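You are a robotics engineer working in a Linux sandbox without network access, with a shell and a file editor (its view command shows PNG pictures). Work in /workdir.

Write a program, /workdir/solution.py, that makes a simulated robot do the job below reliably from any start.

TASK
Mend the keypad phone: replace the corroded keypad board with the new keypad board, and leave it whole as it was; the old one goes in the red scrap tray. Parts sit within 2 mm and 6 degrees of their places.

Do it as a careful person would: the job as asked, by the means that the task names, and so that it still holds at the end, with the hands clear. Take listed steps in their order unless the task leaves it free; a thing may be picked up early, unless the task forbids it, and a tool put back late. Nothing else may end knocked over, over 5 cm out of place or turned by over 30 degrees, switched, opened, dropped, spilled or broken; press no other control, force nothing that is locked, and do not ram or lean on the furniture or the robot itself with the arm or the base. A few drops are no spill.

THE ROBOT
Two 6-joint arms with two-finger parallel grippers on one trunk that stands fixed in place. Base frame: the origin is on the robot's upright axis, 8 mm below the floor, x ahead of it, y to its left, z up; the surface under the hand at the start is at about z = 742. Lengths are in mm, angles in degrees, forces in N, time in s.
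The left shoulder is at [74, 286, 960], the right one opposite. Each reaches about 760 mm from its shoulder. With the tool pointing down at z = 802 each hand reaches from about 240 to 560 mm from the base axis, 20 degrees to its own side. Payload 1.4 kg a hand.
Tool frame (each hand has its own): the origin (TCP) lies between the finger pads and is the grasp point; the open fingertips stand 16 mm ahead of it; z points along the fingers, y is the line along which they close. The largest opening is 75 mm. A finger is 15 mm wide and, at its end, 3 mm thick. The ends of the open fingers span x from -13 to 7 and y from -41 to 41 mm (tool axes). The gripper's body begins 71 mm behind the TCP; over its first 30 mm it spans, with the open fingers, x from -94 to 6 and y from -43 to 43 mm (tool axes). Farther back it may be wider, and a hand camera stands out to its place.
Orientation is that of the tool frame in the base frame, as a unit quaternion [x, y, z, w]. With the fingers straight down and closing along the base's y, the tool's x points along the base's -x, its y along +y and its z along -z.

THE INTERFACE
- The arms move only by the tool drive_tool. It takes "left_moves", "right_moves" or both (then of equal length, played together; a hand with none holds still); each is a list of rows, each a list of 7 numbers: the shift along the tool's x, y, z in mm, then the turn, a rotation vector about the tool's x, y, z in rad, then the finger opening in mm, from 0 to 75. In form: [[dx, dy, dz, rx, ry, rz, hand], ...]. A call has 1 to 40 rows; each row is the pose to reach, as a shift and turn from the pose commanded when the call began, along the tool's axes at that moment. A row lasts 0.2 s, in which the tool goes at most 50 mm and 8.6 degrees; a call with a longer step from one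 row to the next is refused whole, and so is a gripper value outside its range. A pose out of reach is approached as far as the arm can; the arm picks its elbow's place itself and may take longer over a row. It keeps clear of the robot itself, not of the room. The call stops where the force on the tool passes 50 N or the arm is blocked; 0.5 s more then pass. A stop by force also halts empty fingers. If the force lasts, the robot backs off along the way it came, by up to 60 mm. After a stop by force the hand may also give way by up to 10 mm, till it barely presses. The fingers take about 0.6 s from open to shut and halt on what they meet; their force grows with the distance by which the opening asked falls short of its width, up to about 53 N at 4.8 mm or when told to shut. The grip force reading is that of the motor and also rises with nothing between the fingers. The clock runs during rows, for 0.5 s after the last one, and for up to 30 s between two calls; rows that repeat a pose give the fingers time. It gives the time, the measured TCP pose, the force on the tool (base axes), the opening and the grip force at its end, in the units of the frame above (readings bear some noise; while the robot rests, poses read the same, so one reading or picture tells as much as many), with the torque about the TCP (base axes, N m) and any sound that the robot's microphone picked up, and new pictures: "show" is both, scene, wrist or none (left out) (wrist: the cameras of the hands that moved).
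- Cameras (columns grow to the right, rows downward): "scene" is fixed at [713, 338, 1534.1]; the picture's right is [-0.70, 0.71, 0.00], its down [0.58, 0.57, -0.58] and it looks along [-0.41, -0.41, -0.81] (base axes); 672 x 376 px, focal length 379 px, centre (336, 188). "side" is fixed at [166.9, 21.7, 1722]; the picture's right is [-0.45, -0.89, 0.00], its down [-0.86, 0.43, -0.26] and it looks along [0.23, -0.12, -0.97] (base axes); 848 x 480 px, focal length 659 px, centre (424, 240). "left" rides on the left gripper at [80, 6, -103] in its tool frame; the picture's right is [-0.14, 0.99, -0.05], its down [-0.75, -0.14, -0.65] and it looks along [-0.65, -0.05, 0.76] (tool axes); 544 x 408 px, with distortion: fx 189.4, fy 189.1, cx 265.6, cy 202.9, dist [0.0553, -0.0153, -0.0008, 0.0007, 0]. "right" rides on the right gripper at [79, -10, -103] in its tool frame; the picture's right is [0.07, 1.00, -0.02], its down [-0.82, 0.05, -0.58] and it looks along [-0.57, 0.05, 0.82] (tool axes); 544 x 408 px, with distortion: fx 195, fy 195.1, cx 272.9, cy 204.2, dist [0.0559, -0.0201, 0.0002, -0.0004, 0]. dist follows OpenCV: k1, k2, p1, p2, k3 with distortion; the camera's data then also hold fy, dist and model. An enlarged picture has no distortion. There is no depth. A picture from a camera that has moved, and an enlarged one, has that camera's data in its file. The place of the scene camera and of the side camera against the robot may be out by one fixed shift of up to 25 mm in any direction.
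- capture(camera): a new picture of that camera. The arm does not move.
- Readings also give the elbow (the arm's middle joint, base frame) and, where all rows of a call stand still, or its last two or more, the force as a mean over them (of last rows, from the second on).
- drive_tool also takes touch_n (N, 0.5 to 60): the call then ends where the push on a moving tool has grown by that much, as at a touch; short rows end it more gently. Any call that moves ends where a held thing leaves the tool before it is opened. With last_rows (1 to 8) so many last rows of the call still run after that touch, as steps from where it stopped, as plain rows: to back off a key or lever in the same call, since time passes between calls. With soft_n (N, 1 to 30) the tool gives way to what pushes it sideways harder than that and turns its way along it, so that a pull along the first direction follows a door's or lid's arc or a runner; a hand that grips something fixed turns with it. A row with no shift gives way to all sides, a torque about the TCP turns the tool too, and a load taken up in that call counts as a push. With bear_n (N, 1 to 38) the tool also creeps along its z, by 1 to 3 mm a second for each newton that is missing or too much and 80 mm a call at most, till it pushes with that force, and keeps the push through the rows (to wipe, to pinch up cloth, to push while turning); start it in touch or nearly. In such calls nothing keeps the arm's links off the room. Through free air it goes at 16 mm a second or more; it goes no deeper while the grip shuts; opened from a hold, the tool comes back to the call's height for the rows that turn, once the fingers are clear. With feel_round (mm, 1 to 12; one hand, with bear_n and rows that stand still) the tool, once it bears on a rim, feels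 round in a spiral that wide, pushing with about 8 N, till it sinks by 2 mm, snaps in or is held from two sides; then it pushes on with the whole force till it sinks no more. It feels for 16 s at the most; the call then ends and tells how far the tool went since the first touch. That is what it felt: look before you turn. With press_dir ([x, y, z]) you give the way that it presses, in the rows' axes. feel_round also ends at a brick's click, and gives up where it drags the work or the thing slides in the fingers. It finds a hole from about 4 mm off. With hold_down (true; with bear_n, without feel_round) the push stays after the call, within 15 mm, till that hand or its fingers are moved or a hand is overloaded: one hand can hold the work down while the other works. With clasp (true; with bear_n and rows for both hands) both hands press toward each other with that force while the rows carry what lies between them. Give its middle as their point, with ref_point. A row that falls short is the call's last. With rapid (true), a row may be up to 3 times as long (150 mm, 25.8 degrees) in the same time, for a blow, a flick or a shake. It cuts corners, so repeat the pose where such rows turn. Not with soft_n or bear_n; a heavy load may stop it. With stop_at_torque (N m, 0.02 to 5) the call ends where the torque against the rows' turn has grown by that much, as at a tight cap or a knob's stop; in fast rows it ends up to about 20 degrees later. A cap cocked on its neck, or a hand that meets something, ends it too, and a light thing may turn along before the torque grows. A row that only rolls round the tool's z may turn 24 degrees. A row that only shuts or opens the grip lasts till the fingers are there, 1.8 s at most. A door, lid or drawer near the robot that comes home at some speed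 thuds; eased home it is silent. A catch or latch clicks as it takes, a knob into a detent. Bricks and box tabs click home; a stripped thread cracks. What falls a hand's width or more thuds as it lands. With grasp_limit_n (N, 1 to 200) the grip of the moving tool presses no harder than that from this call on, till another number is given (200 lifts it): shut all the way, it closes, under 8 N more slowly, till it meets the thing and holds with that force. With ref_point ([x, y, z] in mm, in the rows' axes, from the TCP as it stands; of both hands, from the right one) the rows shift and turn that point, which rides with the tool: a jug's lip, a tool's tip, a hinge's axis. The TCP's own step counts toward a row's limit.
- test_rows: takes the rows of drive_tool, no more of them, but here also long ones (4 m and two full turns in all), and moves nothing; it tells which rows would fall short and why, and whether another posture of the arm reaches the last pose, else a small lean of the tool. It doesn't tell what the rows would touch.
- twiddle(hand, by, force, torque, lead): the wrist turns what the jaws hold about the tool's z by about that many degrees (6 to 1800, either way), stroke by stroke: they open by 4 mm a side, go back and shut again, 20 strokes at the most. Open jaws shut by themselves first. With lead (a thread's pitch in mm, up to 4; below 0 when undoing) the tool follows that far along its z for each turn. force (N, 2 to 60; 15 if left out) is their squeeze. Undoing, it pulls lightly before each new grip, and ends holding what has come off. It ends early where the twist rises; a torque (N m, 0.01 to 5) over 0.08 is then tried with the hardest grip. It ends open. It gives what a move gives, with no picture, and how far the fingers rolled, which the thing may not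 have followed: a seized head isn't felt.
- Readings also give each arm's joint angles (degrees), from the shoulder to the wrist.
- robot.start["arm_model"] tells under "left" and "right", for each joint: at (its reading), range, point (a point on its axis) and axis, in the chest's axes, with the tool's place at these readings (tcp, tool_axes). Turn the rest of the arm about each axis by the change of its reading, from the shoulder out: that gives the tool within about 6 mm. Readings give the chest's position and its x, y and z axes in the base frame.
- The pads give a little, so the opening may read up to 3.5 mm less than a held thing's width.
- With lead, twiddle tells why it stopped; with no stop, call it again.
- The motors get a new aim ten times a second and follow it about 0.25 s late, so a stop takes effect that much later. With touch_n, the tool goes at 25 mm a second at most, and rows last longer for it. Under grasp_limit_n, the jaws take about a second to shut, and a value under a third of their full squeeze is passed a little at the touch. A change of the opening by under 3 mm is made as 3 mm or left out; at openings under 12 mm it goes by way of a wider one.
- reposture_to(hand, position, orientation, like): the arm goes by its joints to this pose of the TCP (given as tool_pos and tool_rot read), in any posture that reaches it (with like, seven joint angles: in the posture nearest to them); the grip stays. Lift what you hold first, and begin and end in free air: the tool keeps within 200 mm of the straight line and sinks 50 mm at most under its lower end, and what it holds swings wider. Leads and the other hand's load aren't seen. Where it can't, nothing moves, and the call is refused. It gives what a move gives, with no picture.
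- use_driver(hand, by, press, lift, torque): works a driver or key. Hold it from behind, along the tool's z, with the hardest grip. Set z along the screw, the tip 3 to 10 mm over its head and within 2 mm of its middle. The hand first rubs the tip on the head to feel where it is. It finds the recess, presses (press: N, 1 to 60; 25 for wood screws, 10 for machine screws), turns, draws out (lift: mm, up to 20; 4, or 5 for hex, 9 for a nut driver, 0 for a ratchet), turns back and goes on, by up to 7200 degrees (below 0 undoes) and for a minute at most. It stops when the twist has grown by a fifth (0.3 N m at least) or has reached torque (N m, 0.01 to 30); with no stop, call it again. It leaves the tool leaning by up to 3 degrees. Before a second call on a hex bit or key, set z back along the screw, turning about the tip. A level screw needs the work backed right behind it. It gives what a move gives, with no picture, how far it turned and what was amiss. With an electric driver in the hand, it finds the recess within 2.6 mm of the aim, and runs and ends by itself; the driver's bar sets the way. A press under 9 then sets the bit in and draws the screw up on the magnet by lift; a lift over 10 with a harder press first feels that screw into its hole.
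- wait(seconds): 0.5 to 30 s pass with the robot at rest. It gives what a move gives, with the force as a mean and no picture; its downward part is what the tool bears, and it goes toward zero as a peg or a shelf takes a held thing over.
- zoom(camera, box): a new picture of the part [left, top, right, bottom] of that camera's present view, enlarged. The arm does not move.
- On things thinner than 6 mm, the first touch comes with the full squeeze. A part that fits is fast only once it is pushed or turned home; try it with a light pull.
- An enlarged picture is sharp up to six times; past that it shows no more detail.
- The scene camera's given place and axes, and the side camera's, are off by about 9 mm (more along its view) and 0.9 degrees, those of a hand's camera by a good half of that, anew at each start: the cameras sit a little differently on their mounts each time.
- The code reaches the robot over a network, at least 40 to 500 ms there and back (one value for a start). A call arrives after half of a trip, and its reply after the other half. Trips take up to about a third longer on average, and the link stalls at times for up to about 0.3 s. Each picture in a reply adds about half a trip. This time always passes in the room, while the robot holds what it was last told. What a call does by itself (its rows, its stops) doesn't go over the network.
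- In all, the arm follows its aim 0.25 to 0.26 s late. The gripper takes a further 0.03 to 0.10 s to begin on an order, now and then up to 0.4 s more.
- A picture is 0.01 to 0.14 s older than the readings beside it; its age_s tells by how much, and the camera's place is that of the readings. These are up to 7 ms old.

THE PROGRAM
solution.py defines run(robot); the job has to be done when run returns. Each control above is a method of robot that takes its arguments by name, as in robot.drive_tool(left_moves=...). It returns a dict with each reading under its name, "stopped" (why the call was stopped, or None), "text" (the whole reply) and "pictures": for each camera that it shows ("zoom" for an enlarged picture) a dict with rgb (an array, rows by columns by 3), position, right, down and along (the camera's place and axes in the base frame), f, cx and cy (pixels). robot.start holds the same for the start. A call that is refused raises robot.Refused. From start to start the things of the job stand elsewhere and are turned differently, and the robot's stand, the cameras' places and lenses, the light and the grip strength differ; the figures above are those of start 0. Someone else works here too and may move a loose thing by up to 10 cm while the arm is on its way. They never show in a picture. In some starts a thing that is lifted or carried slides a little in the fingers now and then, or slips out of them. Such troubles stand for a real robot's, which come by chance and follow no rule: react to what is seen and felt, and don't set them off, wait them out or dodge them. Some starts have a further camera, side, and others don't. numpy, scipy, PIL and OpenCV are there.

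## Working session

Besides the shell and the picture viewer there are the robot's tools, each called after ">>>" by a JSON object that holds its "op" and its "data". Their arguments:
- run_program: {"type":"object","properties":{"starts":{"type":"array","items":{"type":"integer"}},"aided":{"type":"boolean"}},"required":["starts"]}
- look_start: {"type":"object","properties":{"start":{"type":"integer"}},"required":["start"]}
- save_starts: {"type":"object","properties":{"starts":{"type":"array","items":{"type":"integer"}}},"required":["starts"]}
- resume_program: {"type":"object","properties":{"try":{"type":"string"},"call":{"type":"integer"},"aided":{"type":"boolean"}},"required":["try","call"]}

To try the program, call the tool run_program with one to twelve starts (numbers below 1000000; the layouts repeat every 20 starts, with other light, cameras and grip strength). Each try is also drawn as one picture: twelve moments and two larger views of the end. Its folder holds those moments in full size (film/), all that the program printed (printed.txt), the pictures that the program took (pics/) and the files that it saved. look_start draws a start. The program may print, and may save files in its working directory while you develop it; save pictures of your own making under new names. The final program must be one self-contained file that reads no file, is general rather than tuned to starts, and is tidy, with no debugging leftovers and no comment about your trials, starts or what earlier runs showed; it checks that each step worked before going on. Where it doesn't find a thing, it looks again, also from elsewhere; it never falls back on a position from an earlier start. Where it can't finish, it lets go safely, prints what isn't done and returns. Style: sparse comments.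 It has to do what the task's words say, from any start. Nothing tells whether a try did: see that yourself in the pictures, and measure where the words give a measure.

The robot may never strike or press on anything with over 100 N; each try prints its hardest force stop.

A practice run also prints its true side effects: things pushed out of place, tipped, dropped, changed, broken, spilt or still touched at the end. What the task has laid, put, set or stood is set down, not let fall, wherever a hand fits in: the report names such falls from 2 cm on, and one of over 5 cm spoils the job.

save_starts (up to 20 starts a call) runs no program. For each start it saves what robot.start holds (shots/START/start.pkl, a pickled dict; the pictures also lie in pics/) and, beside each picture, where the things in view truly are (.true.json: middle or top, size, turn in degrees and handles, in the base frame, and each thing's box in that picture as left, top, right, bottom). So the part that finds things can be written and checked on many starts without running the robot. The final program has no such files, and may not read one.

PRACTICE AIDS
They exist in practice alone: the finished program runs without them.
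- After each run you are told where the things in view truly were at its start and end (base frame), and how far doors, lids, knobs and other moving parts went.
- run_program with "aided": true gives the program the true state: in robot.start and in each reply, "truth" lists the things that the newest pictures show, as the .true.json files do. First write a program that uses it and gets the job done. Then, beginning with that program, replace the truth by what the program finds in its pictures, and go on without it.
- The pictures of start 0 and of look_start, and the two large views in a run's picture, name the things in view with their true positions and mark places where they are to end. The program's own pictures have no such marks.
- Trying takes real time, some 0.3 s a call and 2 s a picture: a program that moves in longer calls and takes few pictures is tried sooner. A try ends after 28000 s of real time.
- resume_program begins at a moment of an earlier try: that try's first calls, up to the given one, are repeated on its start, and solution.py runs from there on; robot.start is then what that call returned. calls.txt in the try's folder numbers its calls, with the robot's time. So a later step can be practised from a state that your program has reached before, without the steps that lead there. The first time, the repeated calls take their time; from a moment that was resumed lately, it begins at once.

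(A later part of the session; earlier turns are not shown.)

```bash
cd /workdir && cat src/a_geom.py src/b_shapes.py src/c_vision.py
```

```text
"""Replace the keypad board of the phone. Lengths are in mm, poses are 4 x 4 matrices."""
from contextlib import contextmanager, nullcontext, suppress
from itertools import product

import cv2
import numpy as np
from scipy.optimize import least_squares
from scipy.spatial.transform import Rotation


class Trouble(Exception):
    pass


# ---------------------------------------------------------------- geometry

def pose(p=(0, 0, 0), turn=(0, 0, 0)):
    T = np.eye(4)
    T[:3, :3] = cv2.Rodrigues(np.radians(turn))[0]
    T[:3, 3] = p
    return T


def flat(x=0.0, y=0.0, z=0.0, yaw=0.0):
    return pose((x, y, z), (0, 0, yaw))


def raised(T, by):
    return flat(z=by) @ T


def inv(T):
    out = np.eye(4)
    out[:3, :3] = T[:3, :3].T
    out[:3, 3] = -T[:3, :3].T @ T[:3, 3]
    return out


def apply(T, P):
    return np.asarray(P, float) @ T[:3, :3].T + T[:3, 3]


def scaled(T, factor):
    out = T.copy()
    out[:3, 3] *= factor
    return out


def rotvec(T):
    return Rotation.from_matrix(T[:3, :3]).as_rotvec()


def yaw_of(T):
    return np.degrees(np.arctan2(T[1, 0], T[0, 0]))


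def tilt_of(T):
    return np.degrees(np.arccos(np.clip(T[2, 2], -1, 1)))


def levelled(T):
    return flat(*T[:3, 3], yaw_of(T))


def wrap(angle):
    return (angle + 180) % 360 - 180


def gap(A, B):
    """Shift (mm) and turn (degrees) that lead from A to B, in A's axes."""
    D = inv(A) @ B
    return np.r_[D[:3, 3], np.degrees(rotvec(D))]


def nudged(T, d):
    return T @ pose(d[:3], d[3:])


def apart(A, B):
    return np.linalg.norm(A[:2, 3] - B[:2, 3])


def corners(lo, hi):
    return np.array(list(product(*zip(lo, hi))), float)


def grid(*axes):
    return np.stack(np.meshgrid(*axes), -1).reshape(-1, len(axes))


# ---------------------------------------------------------------- what the things look like
# A shape is a table of edge points: place, tangent, outward normal, height of the wall below, tone.
# A tone weighs log R, G, B and strong redness so that the inside of the edge scores higher than the outside.
# Sizes are nominal, x points to the display end; the true scale is measured at run time.

DARK = (-1 / 3, -1 / 3, -1 / 3, 0)
PALE = (1, 0, 0, -1)
GREY = (1.4, -0.8, -0.6, -3)
RED = (1, -0.7, -0.3, 0)
ORANGE = (0.8, -0.3, -0.5, 0)
GOLD = (0.7, 0, -0.7, 0)
GREEN = (-0.4, 1.2, -0.8, 0)
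OLIVE = (0.3, 0.85, -1, -1.5)


def line(a, b, z, tone, wall=0.0, step=2.0):
    a, d = np.array(a, float), np.subtract(b, a)
    n = max(1, round(np.linalg.norm(d) / step))
    tx, ty = d / np.linalg.norm(d)
    return [[*(a + d * (i + 0.5) / n), z, tx, ty, 0, ty, -tx, 0, wall, *tone] for i in range(n)]


def rect(x0, x1, y0, y1, z, tone, wall=0.0, r=1.0, step=2.0):
    sides = [((x0 + r, y0), (x1 - r, y0)), ((x1, y0 + r), (x1, y1 - r)),
             ((x1 - r, y1), (x0 + r, y1)), ((x0, y1 - r), (x0, y0 + r))]
    return [row for a, b in sides for row in line(a, b, z, tone, wall, step)]


def disc(x, y, r, z, tone, n):
    turns = np.arange(n) * 2 * np.pi / n
    return [[x + r * c, y + r * s, z, -s, c, 0, c, s, 0, 0, *tone] for c, s in zip(np.cos(turns), np.sin(turns))]


def mirrored(rows):
    return [np.multiply(row, [sx, sy, 1] * 3 + [1] * 5) for row in rows for sx in (1, -1) for sy in (1, -1)]


def holder_shape():
    bracket = [((65, 14), (65, 31)), ((64, 32.15), (47, 32.15)), ((45.85, 31), (45.85, 27.5)), ((60.5, 13), (64, 13))]
    quarter = [row for a, b in bracket for row in line(a, b, 5.1, DARK, 5.1, 1)]
    quarter += line((42, 26), (0, 26), 6, DARK, 6, 3) + line((58.9, 0), (58.9, 11), 6, DARK, 6)
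    return rect(-85.15, 85.15, -50.2, 50.2, 0, GREY, r=6, step=3) + mirrored(quarter)


def cover_shape():
    window = np.negative(ORANGE)
    return (rect(-59, 59, -26, 26, 18.1, ORANGE, 18.1, 7) + rect(-44.15, -2.45, -18, 18, 18.1, window, r=3)
            + rect(7.75, 40.55, -16.2, 16.2, 18.1, window, r=2))


def frame_shape():
    return rect(-56.25, 56.25, -22.35, 22.35, 3.4, PALE, 3.4, 4.5, 1.5) + mirrored(disc(51, 16.4, 1.65, 3.4, DARK, 10))


def call_keys_shape():
    return rect(12.4, 19.6, 6.3, 16.9, 9.7, GREEN, r=1.5, step=0.7) + rect(12.4, 19.6, -16.9, -6.3, 9.7, RED, r=1.5, step=0.7)


def keypad_shape():
    return rect(-22.3, 22.3, -19.25, 19.25, 6.6, DARK, 6.6, 10) + call_keys_shape()


def display_shape():
    return rect(-12.9, 18, -15.9, 15.9, 6.1, DARK) + rect(-18.25, -14.35, -9.7, 9.7, 6.1, ORANGE)


def earpiece_shape():
    return rect(-4.15, 4.15, -8.05, 8.05, 6.3, GOLD, 4, 2.5, 0.7) + rect(-2.25, 2.25, -5.8, 5.8, 6.3, np.negative(GOLD), 0, 1.5, 0.7)


def board_shape(tone, pads=False):
    rows = rect(-54.2, 54.2, -21.3, 21.3, 3.2, tone, 3.2, 4)
    for patch in ((7.6, 31, -15.6, 15.6), (34.75, 44.5, 2.9, 12.6), (36.7, 40.6, -13.6, -1.9)):
        rows += rect(*patch, 3.35, np.negative(tone))
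    for i, j in product(range(5 * pads), (-1, 0, 1)):
        rows += disc(-40.63 + 8.7 * i, 11.6 * j, 2.96, 3.35, RED, 4)
    return rows


def tray_shape():
    """Without the far end, so that it fits trays of any length."""
    return [row for a, b in (((-65, -48), (60, -48)), ((60, 48), (-65, 48)), ((-77, 36), (-77, -36)))
            for row in line(a, b, 24, RED, 24)]


def finger_shape(opening):
    outline = np.array([(-40, 1.46, -25.8), (-6, -0.16, 14.1), (7, 0, 15.1), (7, 2.93, 16.2),
                        (7.6, 7.58, -12.2), (7.6, 17.58, -36)]) + (0, opening / 2, 0)
    normals = [(0, -1, 0), (0, -1, 0), (1, 0, 1), (0, 1, 0), (0, 1, 0)]
    rows = [[*(a + (b - a) * (i + 1) / (n + 1)), *((b - a) / np.linalg.norm(b - a)), *normal, 0, *DARK]
            for a, b, normal, n in zip(outline, outline[1:], normals, (16, 8, 6, 14, 10)) for i in range(n)]
    return np.vstack([rows, np.multiply(rows, [1, -1, 1] * 3 + [1] * 5)])


class Thing:
    """Its origin is the middle of its underside. seat: (x, z) of its place in the holder, or on the frame.
    tip: height of the fingertips when it is gripped. entry: how far over its seat it is free of the phone."""

    def __init__(self, name, shape, size, tone=None, seat=(0, 0), tip=0.0, entry=0.0, squeeze=15, riders=()):
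        self.name, self.shape, self.size, self.tone = name, np.array(shape), np.array(size, float), tone
        self.seat, self.tip, self.entry, self.squeeze, self.riders = flat(seat[0], 0, seat[1]), tip, entry, squeeze, riders
        self.lo, self.hi = self.size * (-0.5, -0.5, 0), self.size * (0.5, 0.5, 1)
        self.pose, self.lost = None, False

    def with_riders(self):
        return np.vstack([self.shape] + [r.shape + np.r_[r.seat[:3, 3], np.zeros(11)] for r in self.riders])

    def off(self, goal):
        """How far its corners are from where they would be at the goal: sideways and in height."""
        C = corners(self.lo, self.hi)[::2]
        d = apply(inv(goal) @ self.pose, C) - C
        return np.linalg.norm(d[:, :2], axis=1).max(), np.abs(d[:, 2]).max()


# ---------------------------------------------------------------- pictures

def shades(rgb):
    log = np.log(rgb + 14)
    return np.concatenate([log, np.maximum(log[..., :1] - log[..., 1:2] - 0.25, 0)], -1)


class Picture:
    def __init__(self, data):
        self.rgb = np.ascontiguousarray(data["rgb"])
        self.h, self.w = self.rgb.shape[:2]
        self.f = np.array([data["f"], data.get("fy", data["f"])])
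        self.c = np.array([data["cx"], data["cy"]]) - 0.5
        self.dist = data.get("dist")
        self.pose = pose(data["position"])
        self.pose[:3, :3] = Rotation.from_matrix(np.c_[data["right"], data["down"], data["along"]]).as_matrix()
        self.smooth = cv2.GaussianBlur(self.rgb.astype(np.float32), (0, 0), 0.7)
        self.hidden = np.zeros((self.h, self.w), np.uint8)

    def project(self, P):
        xy = P[..., :2] / np.maximum(P[..., 2:], 1.0)
        if self.dist is not None:
            r2 = np.minimum((xy ** 2).sum(-1, keepdims=True), 3.3)
            xy = xy * (1 + self.dist[0] * r2 + self.dist[1] * r2 ** 2)
        return xy * self.f + self.c

    def sample(self, uv):
        return cv2.remap(self.smooth, uv.astype(np.float32), None, cv2.INTER_LINEAR, borderMode=cv2.BORDER_REPLICATE)

    def shows(self, uv):
        u, v = np.moveaxis(np.round(np.clip(uv, -9, 9999)).astype(int), -1, 0)
        inside = (u > 2) & (v > 2) & (u < self.w - 3) & (v < self.h - 3)
        return inside & (self.hidden[np.clip(v, 0, self.h - 1), np.clip(u, 0, self.w - 1)] == 0)

    def hide(self, P):
        hull = cv2.convexHull(np.clip(self.project(P), -9999, 9999).astype(np.int32))
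        cv2.fillConvexPoly(self.hidden, hull, 1)

    def colours(self, P):
        """The shades at a 2-d array of points in the room, and whether they are in view."""
        uv = self.project(apply(inv(self.pose), P))
        return shades(self.sample(uv)), self.shows(uv)


def blobs(pic, thing, table):
    """Poses of the patches on the table that have the thing's tone and size, the likeliest first."""
    cell, x0, y0 = 2.5, 50, -750
    X, Y = np.meshgrid(np.arange(x0, 800, cell), np.arange(y0, -y0, cell))
    colour, seen = pic.colours(np.stack([X, Y, np.full(X.shape, table + 6 + thing.size[2] / 2)], -1))
    if not seen.any():
        return []
    tone = colour @ thing.tone
    found = []
    for level in np.arange(np.percentile(tone[seen], 15), tone[seen].max(), 0.06):
        mask = cv2.morphologyEx(((tone > level) & seen).astype(np.uint8), cv2.MORPH_CLOSE, np.ones((3, 3), np.uint8))
        for contour in cv2.findContours(mask, cv2.RETR_LIST, cv2.CHAIN_APPROX_SIMPLE)[0]:
            (u, v), (a, b), yaw = cv2.minAreaRect(contour)
            ratio = (np.array([max(a, b), min(a, b)]) + 1) * cell / (thing.size[:2] + 0.4 * thing.size[2])
            fill = -cv2.contourArea(contour, True) / (a * b + 1)
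            if 0.75 < ratio[0] < 1.25 and 0.7 < ratio[1] < 1.45 and fill > 0.45:
                found.append((np.abs(np.log(ratio)) @ (2, 1) - fill, x0 + u * cell, y0 + v * cell, yaw + 90 * (a < b)))
    poses = []
    for _, x, y, yaw in sorted(found):
        T = flat(x, y, table + 6, yaw)
        if all(apart(T, other) > 12 for other in poses):
            poses.append(T)
    return poses[:4]


def looks_corroded(pic, T):
    """A sound board is much greener than its metal shield, a corroded one isn't."""
    places = [grid(np.linspace(*xs, 8), (-y, y), [3.2]) for xs, y in (((-45, 0), 19), ((10, 28), 9))]
    base, shield = np.median(pic.colours(apply(T, places))[0] @ (-1, 1, 0, 0), axis=1)
    return base - shield < 0.22


def behind_box(P, T, lo, hi):
    """Which points (camera frame) a box with pose T hides."""
    eye = inv(T)[:3, 3]
    ray = apply(inv(T), P) - eye
    ray[np.abs(ray) < 1e-9] = 1e-9
    a, b = (lo - eye) / ray, (hi - eye) / ray
    enter = np.minimum(a, b).max(1)
    return (enter < np.maximum(a, b).min(1)) & (enter < 1)


class Edges:
    """The edge points of a shape that a picture should show, and where they are found in it."""

    def __init__(self, pic, shape, T, boxes=()):
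        eye = inv(T)[:3, 3]
        P = shape[:, 0:3].copy()
        wall_seen = ((eye - P) * shape[:, 6:9]).sum(1) > 0
        P[wall_seen, 2] -= shape[wall_seen, 9]
        C = apply(T, P)
        ok = pic.shows(pic.project(C)) & (C[:, 2] > 20)
        for box in boxes:
            ok &= ~behind_box(C, *box)
        self.pic, self.P, self.rows = pic, P[ok], shape[ok]
        self.uv = pic.project(C[ok])
        along = pic.project(apply(T, self.P + 0.1 * self.rows[:, 3:6])) - self.uv
        outward = pic.project(apply(T, self.P + 0.1 * self.rows[:, 6:9])) - self.uv
        self.along = along / (np.linalg.norm(along, axis=1, keepdims=True) + 1e-12)
        normal = self.along[:, ::-1] * (1, -1)
        self.normal = normal * np.where((normal * outward).sum(1) < 0, -1, 1)[:, None]

    def profile(self, reach):
        """Along each normal: the offsets, the contrast in the edge's tone, and the plain slope."""
        s = np.arange(-reach - 1.5, reach + 1.51, 0.5)
        uv = self.uv[:, None] + self.normal[:, None] * s[:, None]
        rgb = sum(self.pic.sample(uv + k * self.along[:, None]) for k in (-1.5, 0, 1.5)) / 3
        tone = (shades(rgb) * self.rows[:, None, 10:]).sum(-1)
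        slope = np.linalg.norm(rgb[:, 1:-5] + rgb[:, 2:-4] - rgb[:, 4:-2] - rgb[:, 5:-1], axis=-1)
        return s[3:-3], tone[:, :-6] - tone[:, 6:], slope

    def match(self, reach):
        s, contrast, slope = self.profile(reach)
        rows = np.arange(len(slope))
        k = (np.sqrt(np.clip(contrast, 0, None)) * np.exp(-0.7 * (s / reach) ** 2)).argmax(1)
        j = np.clip((slope * (np.abs(s - s[k][:, None]) < 1.1)).argmax(1), 1, len(s) - 2)
        a, b, c = slope[rows, j - 1], slope[rows, j], slope[rows, j + 1]
        offset = s[j] + 0.5 * np.clip((a - c) / np.minimum(2 * (a - 2 * b + c), -1e-6), -1, 1)
        self.target = self.uv + self.normal * offset[:, None]
        self.weight = np.clip((contrast[rows, k] - 0.04) / 0.08, 0, 1) * (k > 0) * (k < len(s) - 1)

    def misfit(self, T):
        return ((self.pic.project(apply(T, self.P)) - self.target) * self.normal).sum(1)

    def jacobian(self, T):
        moved = [self.pic.project(apply(nudged(T, d), self.P)) - self.uv for d in np.eye(6) * 0.01]
        return (np.array(moved) * self.normal).sum(-1).T * 100


def coarse_fit(pic, shape, T, reach, boxes, turning):
    """The best of many shifts and turns of the shape, by the votes of its edge points."""
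    e = Edges(pic, shape, T, boxes)
    if len(e.P) < 16:
        return T
    per_mm = pic.f[0] / np.linalg.norm(T[:3, 3])
    s, contrast, _ = e.profile(np.ceil(2.2 * reach * per_mm))
    width = int(reach * per_mm / 6) * 2 + 1
    votes = cv2.blur(cv2.dilate(np.clip(contrast, 0, 0.3).astype(np.float32), np.ones((1, width), np.uint8)), (width, 1))
    eye = inv(T)[:3, 3]
    ways = np.array([[1, 0, 0, 0, 0, 0], [0, 1, 0, 0, 0, 0], [*eye / np.linalg.norm(eye), 0, 0, 0], [0, 0, 0, 0, 0, 0.7 * turning]])
    steps = grid(*[np.linspace(-reach, reach, n) for n in ((13, 13, 3, 7) if turning else (17, 17, 9, 1))]) @ ways
    k = np.clip(np.rint(2 * (steps @ e.jacobian(T).T - s[0])).astype(int), 0, len(s) - 1)
    score = votes[np.arange(len(e.P)), k].mean(1) - 0.002 * np.linalg.norm(steps, axis=1) / reach
    return nudged(T, steps[score.argmax()])


def fit(pic, shape, T, reach, boxes=(), slack=(10, 10, 10, 5, 5, 8)):
    """The pose of a shape in the camera's frame, and the share of its edge points that agree with it."""
    prior = T
    while reach > 1.5:
        T = coarse_fit(pic, shape, T, reach, boxes, slack[5] > 2)
        reach /= 2.2
    for span, noise in ((7, 2.5), (5, 1.5), (4, 0.9), (3, 0.6), (3, 0.5)):
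        e = Edges(pic, shape, T, boxes)
        if len(e.P) < max(16, 0.15 * len(shape)):
            return prior, 0.0
        e.match(span)
        J = e.jacobian(T)
        hold = (3 * noise / np.array(slack, float)) ** 2
        for _ in range(4):
            r = e.misfit(T)
            JW = J.T * (e.weight / (1 + (r / noise) ** 2))
            T = nudged(T, -np.linalg.solve(JW @ J + np.diag(hold), JW @ r + hold * gap(prior, T)))
    good = (np.abs(r) < 1.2) & (e.weight > 0)
    lengthwise = np.abs(e.rows[:, 6]) < 0.7
    return T, min((good[some].sum() + 1) / (some.sum() + 2) for some in (lengthwise, ~lengthwise))
```

```bash
cd /workdir && cat src/d_hand.py dev.py drop2.py st.sh
```

```text
# ---------------------------------------------------------------- the arms

DOWN = pose(turn=(0, 180, 0))
FINGERTIP = np.array([7.0, 0, 16])
FINGER_HULL = np.array([(8.5, -1, 17.5), (8.5, 4.5, 17.5), (-7, -1, 17.5), (-7, 4.5, 17.5),
                        (9, -1, -55), (9, 27, -55), (-70, -1, -55), (-70, 27, -55)])
BODY = (-94, -50, -80), (6, 50, -66)
CAMERA = corners((68, -18, -130), (105, 18, -92))
WRIST = np.array([-44.0, 0, -240])
SHELF = (168, 855)  # front and top of the robot's own platform
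JOINTS = [0, 1, 3, 4, 5, 6]
STIFFNESS = np.array([80, 80, 80, 10, 10, 10]) * 1000.0  # N mm / rad
# Swinging the command to and fro across each joint's friction lets the joint creep to the middle.
SHAKE = np.radians([0.5, 1.4, -0.9, 0.6, 0.8, 0.8])
FADE = np.linspace(1.4, 0.3, 14)


def grasp_pose(tip, lean=0, flip=0):
    """The tool's pose over a thing, with the lowest corner of the fingertips at the height tip."""
    return flat(yaw=flip) @ pose((0.12 * lean - 6, 0, tip), (0, -lean, 0)) @ DOWN @ pose(-FINGERTIP)


class Chain:
    def __init__(self, start, name):
        model, axes, origin = start["arm_model"][name], np.array(start["chest axes"]), np.array(start["chest position"])
        self.q0 = np.radians(model["at"])[JOINTS]
        self.points = np.array(model["point"])[JOINTS] @ axes + origin
        self.axes = np.array(model["axis"])[JOINTS] @ axes
        self.axes /= np.linalg.norm(self.axes, axis=1, keepdims=True)
        self.tool = pose(np.array(model["tcp"]) @ axes + origin)
        self.tool[:3, :3] = Rotation.from_matrix((np.array(model["tool_axes"]) @ axes).T).as_matrix()
        self.limits = np.array(model["range"], float)[JOINTS]
        self.limits[2, 0] = 32  # the elbow stays bent

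    def forward(self, q):
        T, points, axes = np.eye(4), [], []
        for point, axis, angle in zip(self.points, self.axes, np.degrees(q - self.q0)):
            points.append(apply(T, point))
            axes.append(T[:3, :3] @ axis)
            turn = pose(turn=axis * angle)
            turn[:3, 3] = point - turn[:3, :3] @ point
            T = T @ turn
        T = T @ self.tool
        return T, np.hstack([np.cross(axes, T[:3, 3] - points), axes]).T

    def inverse(self, T, q):
        for _ in range(20):
            now, J = self.forward(q)
            step = np.linalg.lstsq(J, np.r_[T[:3, 3] - now[:3, 3], rotvec(T @ inv(now))], rcond=None)[0]
            size = np.abs(step).max()
            q = q + step * 0.5 / max(size, 0.5)
            if size < 1e-4:
                return q
        raise Trouble("a pose is out of reach")

    def allows(self, q):
        outline = apply(self.forward(q)[0], np.vstack([CAMERA, corners(*BODY), FINGERTIP]))
        on_shelf = np.all(outline[:, ::2] < SHELF, axis=1).any()
        at_pedestal = np.linalg.norm(outline[:, :2] - self.points[0, :2], axis=1).min() < 70
        margin = (np.degrees(q)[:, None] - self.limits) * (1, -1)
        return margin.min() > 6 and not on_shelf and not at_pedestal

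    def bearing(self, T):
        """The direction from the shoulder to the tool, and the tool's heading against it."""
        x, y = T[:2, 3] - self.points[0, :2]
        direction = np.degrees(np.arctan2(y, x))
        return direction, wrap(yaw_of(T @ DOWN) - direction)


class Hand:
    """aim is the reading at which the arm would settle; offsets turn read joint angles into true ones."""

    def __init__(self, robot, name):
        self.robot, self.name, self.side = robot, name, 1 if name == "left" else -1
        self.chain = Chain(robot.start, name)
        self.q, self.offsets = self.chain.q0, np.zeros(6)
        self.note(robot.start)
        self.aim, self.opening = self.reading, 75
        self.lens = Picture(robot.start["pictures"][name])
        self.eye = inv(self.reading) @ self.lens.pose
        self.held = self.grip = None
        self.scale = 1.0
        self.load, self.unloaded = np.zeros(3), self.aim
        self.parked = False

    def note(self, reply):
        self.reading = pose(reply[self.name + "_tool_pos"])
        self.reading[:3, :3] = Rotation.from_quat(reply[self.name + "_tool_rot"]).as_matrix()
        self.q = self.chain.inverse(self.reading, np.radians(reply[self.name + "_joint angles"])[JOINTS])
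        self.width = reply[self.name + "_gripper_width"]

    @property
    def tool(self):
        return self.chain.forward(self.q + self.offsets)[0]

    @property
    def camera(self):
        return self.tool @ self.eye

    def anchor(self, tool):
        self.offsets = self.chain.inverse(tool, self.q) - self.q

    def wound(self, q, force):
        """The command at which the soft joints, held at q, push with this force."""
        return q + force @ self.chain.forward(q + self.offsets)[1][:3] / STIFFNESS

    def reaches(self, T, force=None):
        direction, heading = self.chain.bearing(T)
        if abs(heading) > 135 or np.linalg.norm(apply(T, WRIST) - self.chain.points[1]) > 530:
            return False
        try:
            q = self.chain.inverse(T, np.radians([direction, 25, 100, 55, 90, -heading])) - self.offsets
        except Trouble:
            return False
        return self.chain.allows(q) and (force is None or self.chain.allows(self.wound(q, force)))

    def send(self, poses, **options):
        for i in range(0, len(poses), 40):
            steps = [inv(self.aim) @ T for T in poses[i:i + 40]]
            rows = [[float(v) for v in (*D[:3, 3], *rotvec(D), self.opening)] for D in steps]
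            try:
                reply = self.robot.drive_tool(**{self.name + "_moves": rows}, **options)
            except self.robot.Refused as refusal:
                raise Trouble(f"a move was refused: {refusal}") from refusal
            self.note(reply)
            if reply["stopped"]:
                self.aim, self.load = self.reading, np.zeros(3)
                raise Trouble(f"the {self.name} arm {reply['stopped']}")
            if "out of reach" in reply["text"]:
                self.relax()
                raise Trouble(f"the {self.name} arm fell short")
            self.aim = poses[i + len(rows) - 1]

    def relax(self):
        """Makes the present pose the commanded one."""
        self.aim, self.load = self.reading, np.zeros(3)
        with suppress(self.robot.Refused):
            self.note(self.robot.reposture_to(hand=self.name, position=self.aim[:3, 3].tolist(),
                                              orientation=Rotation.from_matrix(self.aim[:3, :3]).as_quat().tolist(),
                                              like=np.insert(np.degrees(self.q), 2, 0).tolist()))

    def path(self, A, B, step):
        """A straight path that turns the way round that the wrist allows."""
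        yaws = [sum(self.chain.bearing(T)) for T in (A, B)]
        first, last = (inv(flat(*T[:3, 3], yaw)) @ T for T, yaw in zip((A, B), yaws))
        tilt, shift = gap(first, last), B[:3, 3] - A[:3, 3]
        n = int(max(np.linalg.norm(shift) / step, (abs(yaws[1] - yaws[0]) + np.linalg.norm(tilt)) / min(step, 5))) + 1
        ease = [t * t * (3 - 2 * t) for t in np.arange(1, n + 1) / n]
        return [flat(*(A[:3, 3] + t * shift), yaws[0] + t * (yaws[1] - yaws[0])) @ nudged(first, t * tilt) for t in ease]

    def go(self, *targets, step=25, settle=False, shake=False, touching=False):
        """Moves the tool through true poses. Returns how far it stays above its aim."""
        q = self.chain.inverse(self.aim, self.q) + self.offsets
        joints = []
        for A, B in zip((self.chain.forward(q)[0], *targets), targets):
            for T in self.path(A, B, step):
                q = self.chain.inverse(T, q)
                joints.append(q - self.offsets)
        swing = [FADE[0] * shake] * len(joints)
        if settle or shake:
            swing += [*FADE, 0]
            joints += joints[-1:] * (len(FADE) + 1)
        self.parked = False
        self.send([self.chain.forward(q + SHAKE * a * (-1) ** i)[0] for i, (q, a) in enumerate(zip(joints[::-1], swing[::-1]))][::-1])
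        short = self.reading[2, 3] - self.aim[2, 3]
        miss = gap(self.aim, self.reading)
        if not touching and np.linalg.norm(miss[:3]) > 15:
            self.aim = self.reading
        elif not touching and (settle or shake):
            self.aim = nudged(self.aim, 0.5 * miss)
        return short

    def bear(self, force):
        """Presses with this force on what the fingertips touch."""
        if not self.load.any():
            self.unloaded = self.aim
        q = self.chain.inverse(self.unloaded, self.q)
        forces = np.linspace(self.load, force, int(np.linalg.norm(force - self.load) / 2) + 2)
        self.load = forces[-1]
        self.send([self.chain.forward(self.wound(q, f))[0] for f in (*forces, self.load)])

    def fingers(self, opening, **options):
        self.opening = min(opening, 75)
        self.send([self.aim] * 2, **options)

    def masked(self, pic):
        pic.pose = self.camera
        for side in (1, -1):
            pic.hide(apply(inv(self.eye), (FINGER_HULL + (0, self.width / 2, 0)) * (1, side, 1)))
        pic.hide(apply(inv(self.eye), corners(*BODY)))
        return pic

    def wide_view(self):
        pic = self.masked(Picture(self.robot.capture(camera=self.name)["pictures"][self.name]))
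        if self.held:
            pic.hide(apply(inv(self.eye) @ self.grip, corners(self.held.lo - 3, self.held.hi + 3)))
        return pic

    def zoom(self, points):
        """An enlarged picture of these points in the room."""
        size = np.array([self.lens.w, self.lens.h])
        uv = np.clip(self.lens.project(apply(inv(self.camera), points)), 0, size)
        half = size * np.clip((np.ptp(uv, axis=0) / size).max(), 0.18, 1) / 2
        middle = np.clip((uv.min(0) + uv.max(0)) / 2, half, size - half)
        box = [int(round(v)) for v in (*(middle - half), *(middle + half))]
        return Picture(self.robot.zoom(camera=self.name, box=box)["pictures"]["zoom"])

    def calibrate_eye(self):
        """Finds where the camera truly sits from the outline of the open fingers."""
        pic = self.zoom(apply(self.tool, corners((-25, -55, -15), (20, 55, 25))))
        T, quality = fit(pic, finger_shape(self.opening), inv(self.eye), 14, slack=(10, 10, 10, 0.6, 0.6, 0.6))
        if quality > 0.6:
            self.eye = inv(T)
        return quality > 0.6




# ---- development hooks (not in the final program)
import pickle, traceback, time
np.set_printoptions(precision=1, suppress=True, linewidth=170)
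_N=[0]; _CLK=[0]; _FITS=[]
def _p(T): return f"({T[0,3]:.1f},{T[1,3]:.1f},{T[2,3]:.1f} y{yaw_of(T):.1f} t{tilt_of(T):.1f})"
def _draw(pic,shape,T,boxes):
    if not hasattr(pic,'im'): _N[0]+=1; pic.n=_N[0]; pic.im=cv2.resize(pic.rgb[...,::-1],None,fx=1.5,fy=1.5,interpolation=cv2.INTER_CUBIC); pic.fits=[]; pic.best=0.5
    e=Edges(pic,shape,T,boxes)
    if len(e.P):
        e.match(3); r=e.misfit(T)
        for uv,a,w in zip(e.uv,r,e.weight):
            cv2.circle(pic.im,tuple(np.rint(((uv+.5)*1.5-.5)*16).astype(int).tolist()),16,(0,255,0) if abs(a)<1.2 and w>0 else (255,0,255),-1,cv2.LINE_AA,4)
    cv2.imwrite(f'v{pic.n:03d}.jpg',pic.im)
_fit=fit
def fit(pic,shape,T,reach,boxes=(),**k):
    R,q=_fit(pic,shape,T,reach,boxes,**k)
    if len(getattr(pic,'fits',()))>8 and q<max(pic.best+.02,.7): return R,q
    _draw(pic,shape,R,boxes)
    pic.fits.append((shape.astype('f'),T,reach,list(boxes),k,R,q))
    pickle.dump(dict(rgb=cv2.imencode('.jpg',pic.rgb,[1,97,cv2.IMWRITE_JPEG_SAMPLING_FACTOR,cv2.IMWRITE_JPEG_SAMPLING_FACTOR_444])[1],f=pic.f,c=pic.c,hidden=cv2.imencode('.png',pic.hidden)[1],fits=pic.fits,pose=pic.pose),open(f'v{pic.n:03d}.pkl','wb'))
    return R,q
def _wrap(cls,name,before=None,after=None):
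    f=getattr(cls,name)
    def g(self,*a,**k):
        if before: before(self,*a,**k)
        r=f(self,*a,**k)
        if after: after(self,r,*a,**k)
        return r
    setattr(cls,name,g)
def _note(self,r,reply):
    _CLK[0]=reply['clock']; self.F=np.array(reply[self.name+'_force']); self.M=np.array(reply[self.name+'_wrist_torque'])
    for k in reply:
        if 'out of reach' in k: print('   !!',round(_CLK[0]),self.name,'SHORT',reply[k])
    if reply.get('heard') or reply.get('stopped'): print('   !!',round(_CLK[0]),self.name,reply.get('heard'),reply.get('stopped'),self.F)
_wrap(Hand,'note',after=_note)
_wrap(Hand,'go',after=lambda s,r,*t,**k: print('    go',s.name[0],_p(t[-1]@DOWN),'err',s.tool[:3,3]-t[-1][:3,3],gap(t[-1],s.tool)[3:],'short %.1f'%r,'F',s.F,''.join(x[:2] for x in k if k[x] is True),'e%d'%np.degrees(s.q[2])))
_wrap(Hand,'fingers',after=lambda s,r,o,**k: print('   fingers',round(o,1),s.width))
_wrap(Hand,'calibrate_eye',after=lambda s,r: print('  eye',s.name,r,s.eye[:3,3]))
_wrap(Bench,'measure',after=lambda s,r,h,pic,t,g,reach,**k: (len(pic.fits)<9 or r[1]>pic.best+.02) and (setattr(pic,'best',max(r[1],pic.best)) or True) and print('   v%03d'%pic.n,h.name[0],t.name,'r',reach,'q %.2f'%r[1],gap(g,r[0]),_p(r[0])))
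def _look(s,r,h,t=None,**k):
    t=t or h.held
    if t and t is not s.tray and apart(t.pose,s.holder.pose)<30: print('     in holder',t.name,gap(s.seat(t),t.pose),np.array(t.off(s.seat(t))))
_wrap(Bench,'look',after=_look)
_wrap(Bench,'touch_plate',after=lambda s,r,h,l: print('  scale',h.name,'%.4f'%h.scale,'lean',l))
_wrap(Bench,'reconcile',after=lambda s,r: print('  holder',_p(s.holder.pose),*[np.degrees(h.offsets) for h in s.hands]))
def _d(a):
    return _p(a) if isinstance(a,np.ndarray) and a.shape==(4,4) else getattr(a,'name',a if isinstance(a,(int,float)) else '')
for _n in 'search spot pick put_on_table put_in_tray put_in_phone pull_cover press_cover empty_hands take_off scrap install'.split():
    _wrap(Repair,_n,before=lambda s,*a,_n=_n,**k: print('>',_n,*[_d(x) for x in a],'t',round(_CLK[0])))
_wrap(Hand,'bear',after=lambda s,r,f: print('   bear',s.name,f,s.F))
_wrap(Repair,'stance',after=lambda s,r: print('> stance',r[0].name,_p(r[1]@DOWN),None if r[2] is None else _p(r[2]@DOWN)))
_wrap(Repair,'keys_came_along',after=lambda s,r,h: print('> keys',r,'q %.2f'%s.last_picture.fits[-1][-1],gap(s.seat(s.keypad),h.camera@scaled(s.last_picture.fits[-1][-2],h.scale)),'cover',gap(s.seat(s.cover),s.cover.pose)))
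_run=run
def run(robot):
    try: _run(robot)
    except Exception: print("CRASH",traceback.format_exc().replace("Traceback","Tb"))
    print('END t',round(_CLK[0]),'cpu',round(time.process_time()))
    print('='*2400)

# ---- practice only: let go of parts at random in mid-carry
_rng=np.random.default_rng(); _send=Hand.send; _left={}; _count={}
MEAN={'front cover':260,'mid frame':1e9,'corroded board':330,'new board':380}
def _send2(s,poses,**k):
    p=s.held
    if p and p.name in MEAN and s.opening==0 and _count.get(p.name,0)<2 and not _pulling[0]:
        _left.setdefault(p.name,_rng.uniform(15,1.3*MEAN[p.name]))
        P=np.array([T[:3,3] for T in (s.aim,*poses)]); P[1:-1]=(P[:-2]+2*P[1:-1]+P[2:])/4
        d=np.linalg.norm(np.diff(P,axis=0),axis=1); d[d<4]=0; c=np.cumsum(d)
        if c[-1]>_left[p.name]:
            i=int(np.argmax(c>_left[p.name])); del _left[p.name]; _count[p.name]=_count.get(p.name,0)+1
            if i>30: _send(s,poses[:i-8]); poses=poses[i-8:]; i=8
            cut=poses[:i+3]
            rows=[[float(v) for v in (*D[:3,3],*rotvec(D),0 if j<i else min(75,s.width+8))] for j,D in enumerate(inv(s.aim)@T for T in cut)]
            s.note(s.robot.drive_tool(**{s.name+'_moves':rows})); s.aim=cut[-1]
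            _send(s,[raised(s.aim,12)]); _send(s,[s.aim]*3); s.relax()
            print('DROP',p.name,_p(inv(_S[0].holder.pose)@cut[i]@s.grip),'t',round(_CLK[0]))
            raise Trouble('let go')
        _left[p.name]-=c[-1]
    _send(s,poses,**k)
Hand.send=_send2
_pulling=[False]; _S=[None]
_wrap(Repair,'stance',before=lambda s:(_pulling.__setitem__(0,True),_S.__setitem__(0,s)))
_wrap(Repair,'lift',before=lambda s,h:_pulling.__setitem__(0,False))
_wrap(Repair,'search',after=lambda s,r,t: s.sightings and t is not s.tray and print('FOUND',t.name,_p(inv(s.holder.pose)@t.pose),'v%03d'%_N[0]))
#!/bin/sh
# short status of a run: ./st.sh 025
for d in /workdir/runs/$1_*; do echo "== $(basename $d) $(grep -h '^   !!' $d/printed.txt | awk '{print $4"@"$2}' | grep -v None | tr '\n' ' ') $(grep -h '^END' $d/printed.txt)"; grep -h "^DROP\|^FOUND\|^Snag\|^Not done\|^The phone\|Error\|^CRASH" $d/printed.txt | grep -v "let go" | cut -c1-120 | uniq -c; done
```

```bash
cd /workdir && cp -r src bak/src038 && grep -h "left the\|leaves\|slip" runs/02[6-9]_*/printed.txt runs/03[0-4]_*/printed.txt | grep Snag | sort | uniq -c; for f in runs/02[5679]_*/printed.txt runs/03[0-4]_*/printed.txt; do if grep -q "Snag.*\(left the\|slip\|lost\)" $f; then echo == $f; grep -n -B4 "Snag.*\(left the\|slip\|lost\)" $f | cut -c1-150 | grep -v "!!"; grep -n "^> " $f | awk -F: -v n=$(grep -n "Snag.*\(left the\|slip\|lost\)" $f | head -1 | cut -d: -f1) '$1<n' | tail -1; fi; done 2>&1 | head -70
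```

```text
      1 Snag: the left arm stopped in row 2 (left hand): the held thing left the tool; the commanded pose is now the measured one.
      1 Snag: the left arm stopped: stopped in row 7 (left hand): the held thing left the tool; the commanded pose is now the measured one.
      1 Snag: the right arm stopped in row 20 (right hand): the held thing left the tool; the commanded pose is now the measured one.
      1 Snag: the right arm stopped: stopped in row 11 (right hand): the held thing left the tool; the commanded pose is now the measured one.
      1 Snag: the right arm stopped: stopped in row 16 (right hand): the held thing left the tool; the commanded pose is now the measured one.
      1 Snag: the right arm stopped: stopped in row 17 (right hand): the held thing left the tool; the commanded pose is now the measured one.
== runs/025_start4/printed.txt
239-   v053 l mid frame r 4 q 0.76 [-0.5  0.2  0.2  0.1 -0.   0.2] (281.6,29.9,737.5 y-4.9 t0.4)
240-    go l (282.6,29.8,751.5 y-4.9 t0.0) err [ 1.8 -2.   2.8] [ 0.5 -0.4  0.1] short 3.0 F [ 0.7 -0.8  1.1] seto
241-   fingers 0 43.6
243:Snag: the left arm stopped: stopped in row 6 (left hand): the held thing left the tool; the commanded pose is now the measured one.
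231:> pick mid frame left 0 0 t 385
== runs/026_start0/printed.txt
197-    go r (300.6,-285.5,789.9 y81.3 t0.3) err [0.4 0.8 0.5] [ 0.1 -0.1  0.1] short 0.5 F [-0.5  0.2 -1.1] se e136
198-   v041 r new board r 4 q 0.98 [ 0.8  0.9 -0.  -0.1 -0.1 -0.4] (300.8,-284.8,774.3 y81.0 t0.1)
199-> put_in_phone right (409.0,-87.8,756.0 y-8.5 t0.0) t 375
201:Snag: the right arm stopped: stopped in row 16 (right hand): the held thing left the tool; the commanded pose is now the measured one.
--
223-   v046 r new board r 4 q 0.96 [-0.1 -0.7  0.4 -0.5  0.2 -0.2] (379.4,-151.9,774.2 y19.3 t5.7)
224-   v046 r phone holder r 4 q 0.96 [ 0.1  0.5  0.   0.1 -0.   0. ] (409.1,-87.3,746.8 y-8.5 t0.1)
225-> put_in_phone right (409.0,-87.8,756.0 y-8.5 t0.0) t 410
227:Snag: the right arm stopped: stopped in row 11 (right hand): the held thing left the tool; the commanded pose is now the measured one.
199:> put_in_phone right (409.0,-87.8,756.0 y-8.5 t0.0) t 375
== runs/029_start23/printed.txt
235-   v055 l mid frame r 4 q 0.97 [ 0.3  0.1  0.4 -0.2 -0.   0.1] (406.8,-8.2,726.2 y5.5 t0.5)
236-    go l (407.8,-8.1,740.2 y5.5 t0.0) err [ 1.2 -1.6  3.6] [ 0.2 -0.5 -0.1] short 3.7 F [ 3.8 -2.5 -1.4] seto e58
237-   fingers 0 43.5
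239:Snag: the left arm stopped: stopped in row 7 (left hand): the held thing left the tool; the commanded pose is now the measured one.
229:> pick mid frame left 0 0 t 412
== runs/029_start28/printed.txt
180-    go r (339.6,-218.6,780.5 y88.5 t0.2) err [-0.4 -0.7 -0.3] [-0.2  0.   0.2] short -0.3 F [-2.9 -0.1  0.2] se e124
181-   v041 r new board r 4 q 0.99 [ 0.4  0.4 -0.   0.1 -0.1 -0.1] (339.1,-219.4,764.1 y88.5 t0.8)
182-> put_in_phone right (375.4,-8.0,746.4 y-1.0 t0.0) t 411
184:Snag: the right arm stopped: stopped in row 17 (right hand): the held thing left the tool; the commanded pose is now the measured one.
182:> put_in_phone right (375.4,-8.0,746.4 y-1.0 t0.0) t 411
== runs/034_start36/printed.txt
189-    go r (269.5,-236.1,782.5 y93.0 t0.1) err [ 0.1  0.2 -0.4] [-0.1  0.1  0.2] short -0.4 F [-1.1 -1.  -0.7] se e142
190-   v041 r new board r 4 q 0.87 [ 0.2  0.2 -0.1 -0.2 -0.  -0. ] (269.6,-236.7,766.0 y92.9 t0.4)
191-> put_in_phone right (305.5,-22.6,748.8 y3.3 t0.0) t 400
193:Snag: the right arm stopped in row 20 (right hand): the held thing left the tool; the commanded pose is now the measured one.
191:> put_in_phone right (305.5,-22.6,748.8 y3.3 t0.0) t 400
== runs/034_start39/printed.txt
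137-    go l (405.6,-62.1,761.5 y-3.7 t15.0) err [-1.   2.4 -1.6] [-0.3  0.3  0. ] short -1.7 F [-2.5  2.6  0.3] se e64
138-    go l (405.6,-62.1,761.5 y-3.7 t15.0) err [ 1.2 -1.   1.7] [ 0.1 -0.3  0.1] short 1.7 F [ 2.  -2.9 -0.8] se e63
139-    go l (405.6,-62.1,761.5 y-3.7 t15.0) err [ 0.3 -0.8  1.6] [ 0.1 -0.  -0. ] short 1.6 F [ 0.1 -0.1  0.5] se e63
141:Snag: the left arm stopped in row 2 (left hand): the held thing left the tool; the commanded pose is now the measured one.
128:> pick corroded board left 15 0 t 242
```

```bash
cd /workdir && ./st.sh 038 | cut -c1-110
```

```text
== 038_start10 pop@120 snap@710  END t 722 cpu 20
      1 FOUND new board (98.2,-313.0,-2.1 y156.5 t0.7) v014
      1 DROP front cover (2.6,33.2,42.2 y-2.7 t3.0) t 163
      1 FOUND front cover (-14.1,57.6,11.8 y36.7 t31.0) v025
      1 DROP new board (-24.3,-237.1,3.0 y118.3 t2.4) t 375
      1 FOUND new board (-13.5,-224.2,-19.6 y120.4 t1.2) v047
      1 DROP new board (-11.4,-106.5,45.9 y47.1 t2.5) t 426
      1 FOUND new board (1.7,-103.0,-8.5 y58.3 t3.5) v052
      1 Snag: the grip on the new board is 0.0 mm wide.
      1 DROP front cover (-40.0,51.9,43.7 y17.8 t3.5) t 622
      1 FOUND front cover (-57.0,97.8,-7.1 y31.1 t0.7) v082
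      1 The phone is mended and the corroded board is in the scrap tray.
== 038_start14 pop@146 snap@838 pop@846 snap@866  END t 882 cpu 12
      1 DROP corroded board (122.4,322.8,42.0 y15.1 t2.9) t 297
      1 FOUND corroded board (87.3,340.6,6.3 y14.7 t14.5) v034
      1 DROP corroded board (121.0,321.3,41.3 y15.1 t2.7) t 362
      1 FOUND corroded board (86.0,342.3,6.3 y13.1 t14.4) v045
      1 DROP new board (-12.2,-304.7,43.2 y-143.2 t0.9) t 483
      1 FOUND new board (-3.7,-306.8,-12.0 y-156.5 t11.1) v060
      1 Snag: the new board isn't where it was.
      1 FOUND new board (15.5,-240.2,-16.1 y-152.3 t1.0) v062
      1 DROP front cover (2.3,39.3,42.3 y2.9 t2.0) t 717
      1 FOUND front cover (-1.7,84.2,-6.1 y-1.1 t0.2) v087
      1 The phone is mended and the corroded board is in the scrap tray.
== 038_start15 pop@118  END t 722 cpu 26
      1 DROP corroded board (12.2,171.3,32.8 y13.7 t1.8) t 290
      1 FOUND corroded board (12.5,159.7,-7.8 y-7.8 t0.4) v030
      1 Snag: the grip on the corroded board is 0.3 mm wide.
      1 DROP new board (-35.5,-207.7,-4.4 y62.4 t1.1) t 529
      1 FOUND new board (-34.4,-215.1,-9.1 y59.6 t0.6) v062
      1 Snag: the front cover isn't where it was.
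      1 FOUND front cover (7.8,94.4,10.5 y-9.7 t27.6) v088
      5 Snag: a pose is out of reach.
      1 Not done: putting the cover back, pressing the cover home.
== 038_start17 pop@111 snap@797  END t 812 cpu 25
      1 FOUND new board (76.4,-315.9,-2.7 y170.6 t0.1) v010
      1 DROP corroded board (4.6,152.9,33.9 y-2.2 t2.5) t 254
      1 FOUND corroded board (9.5,120.5,8.4 y-3.2 t2.8) v030
      1 DROP corroded board (4.9,163.4,32.0 y-2.6 t2.6) t 297
      1 FOUND corroded board (13.6,157.5,-9.5 y-1.6 t2.6) v037
      3 Snag: the grip on the corroded board is 0.0 mm wide.
      1 DROP new board (-26.2,-198.4,32.8 y93.8 t2.6) t 499
      1 FOUND new board (-13.2,-234.3,-10.1 y107.0 t0.7) v061
      1 DROP front cover (-6.6,60.1,40.5 y2.9 t2.6) t 670
      1 FOUND front cover (3.2,82.0,-10.3 y-2.0 t4.6) v088
      1 Snag: the left arm stopped in row 7 (left hand): the held thing left the tool; the commanded pose is n
      1 FOUND front cover (-4.8,80.2,-6.8 y-1.7 t0.3) v092
      1 The phone is mended and the corroded board is in the scrap tray.
== 038_start18 pop@116  END t 531 cpu 20
      1 DROP front cover (1.3,-85.2,40.5 y-0.3 t1.5) t 157
      1 FOUND front cover (-1.4,-55.8,0.4 y0.8 t17.5) v020
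      1 DROP corroded board (-13.4,298.4,36.5 y-23.9 t2.2) t 328
      1 FOUND corroded board (-19.1,301.9,0.0 y-24.2 t5.4) v038
      1 DROP new board (3.7,-58.3,31.5 y0.2 t0.9) t 386
      1 FOUND new board (10.7,-72.1,-2.5 y-0.2 t2.4) v044
      2 Snag: the grip on the new board is 0.0 mm wide.
      1 Snag: the grip on the new board is 0.1 mm wide.
      2 Snag: the grip on the new board is 0.0 mm wide.
      1 Not done: fitting the new board, putting the frame back, putting the cover back, pressing the cover ho
== 038_start9 pop@127  END t 1113 cpu 432
      1 FOUND new board (193.2,-314.3,-2.8 y4.4 t0.5) v014
      1 DROP front cover (-6.9,-53.4,39.6 y-0.9 t2.0) t 171
      1 FOUND front cover (-2.6,-34.9,11.4 y-6.7 t34.9) v023
      1 Snag: the front cover isn't where it was.
      4 Snag: the front cover isn't found.
      1 Not done: taking the cover off, taking the frame out, putting the corroded board in the tray, fitting 
```

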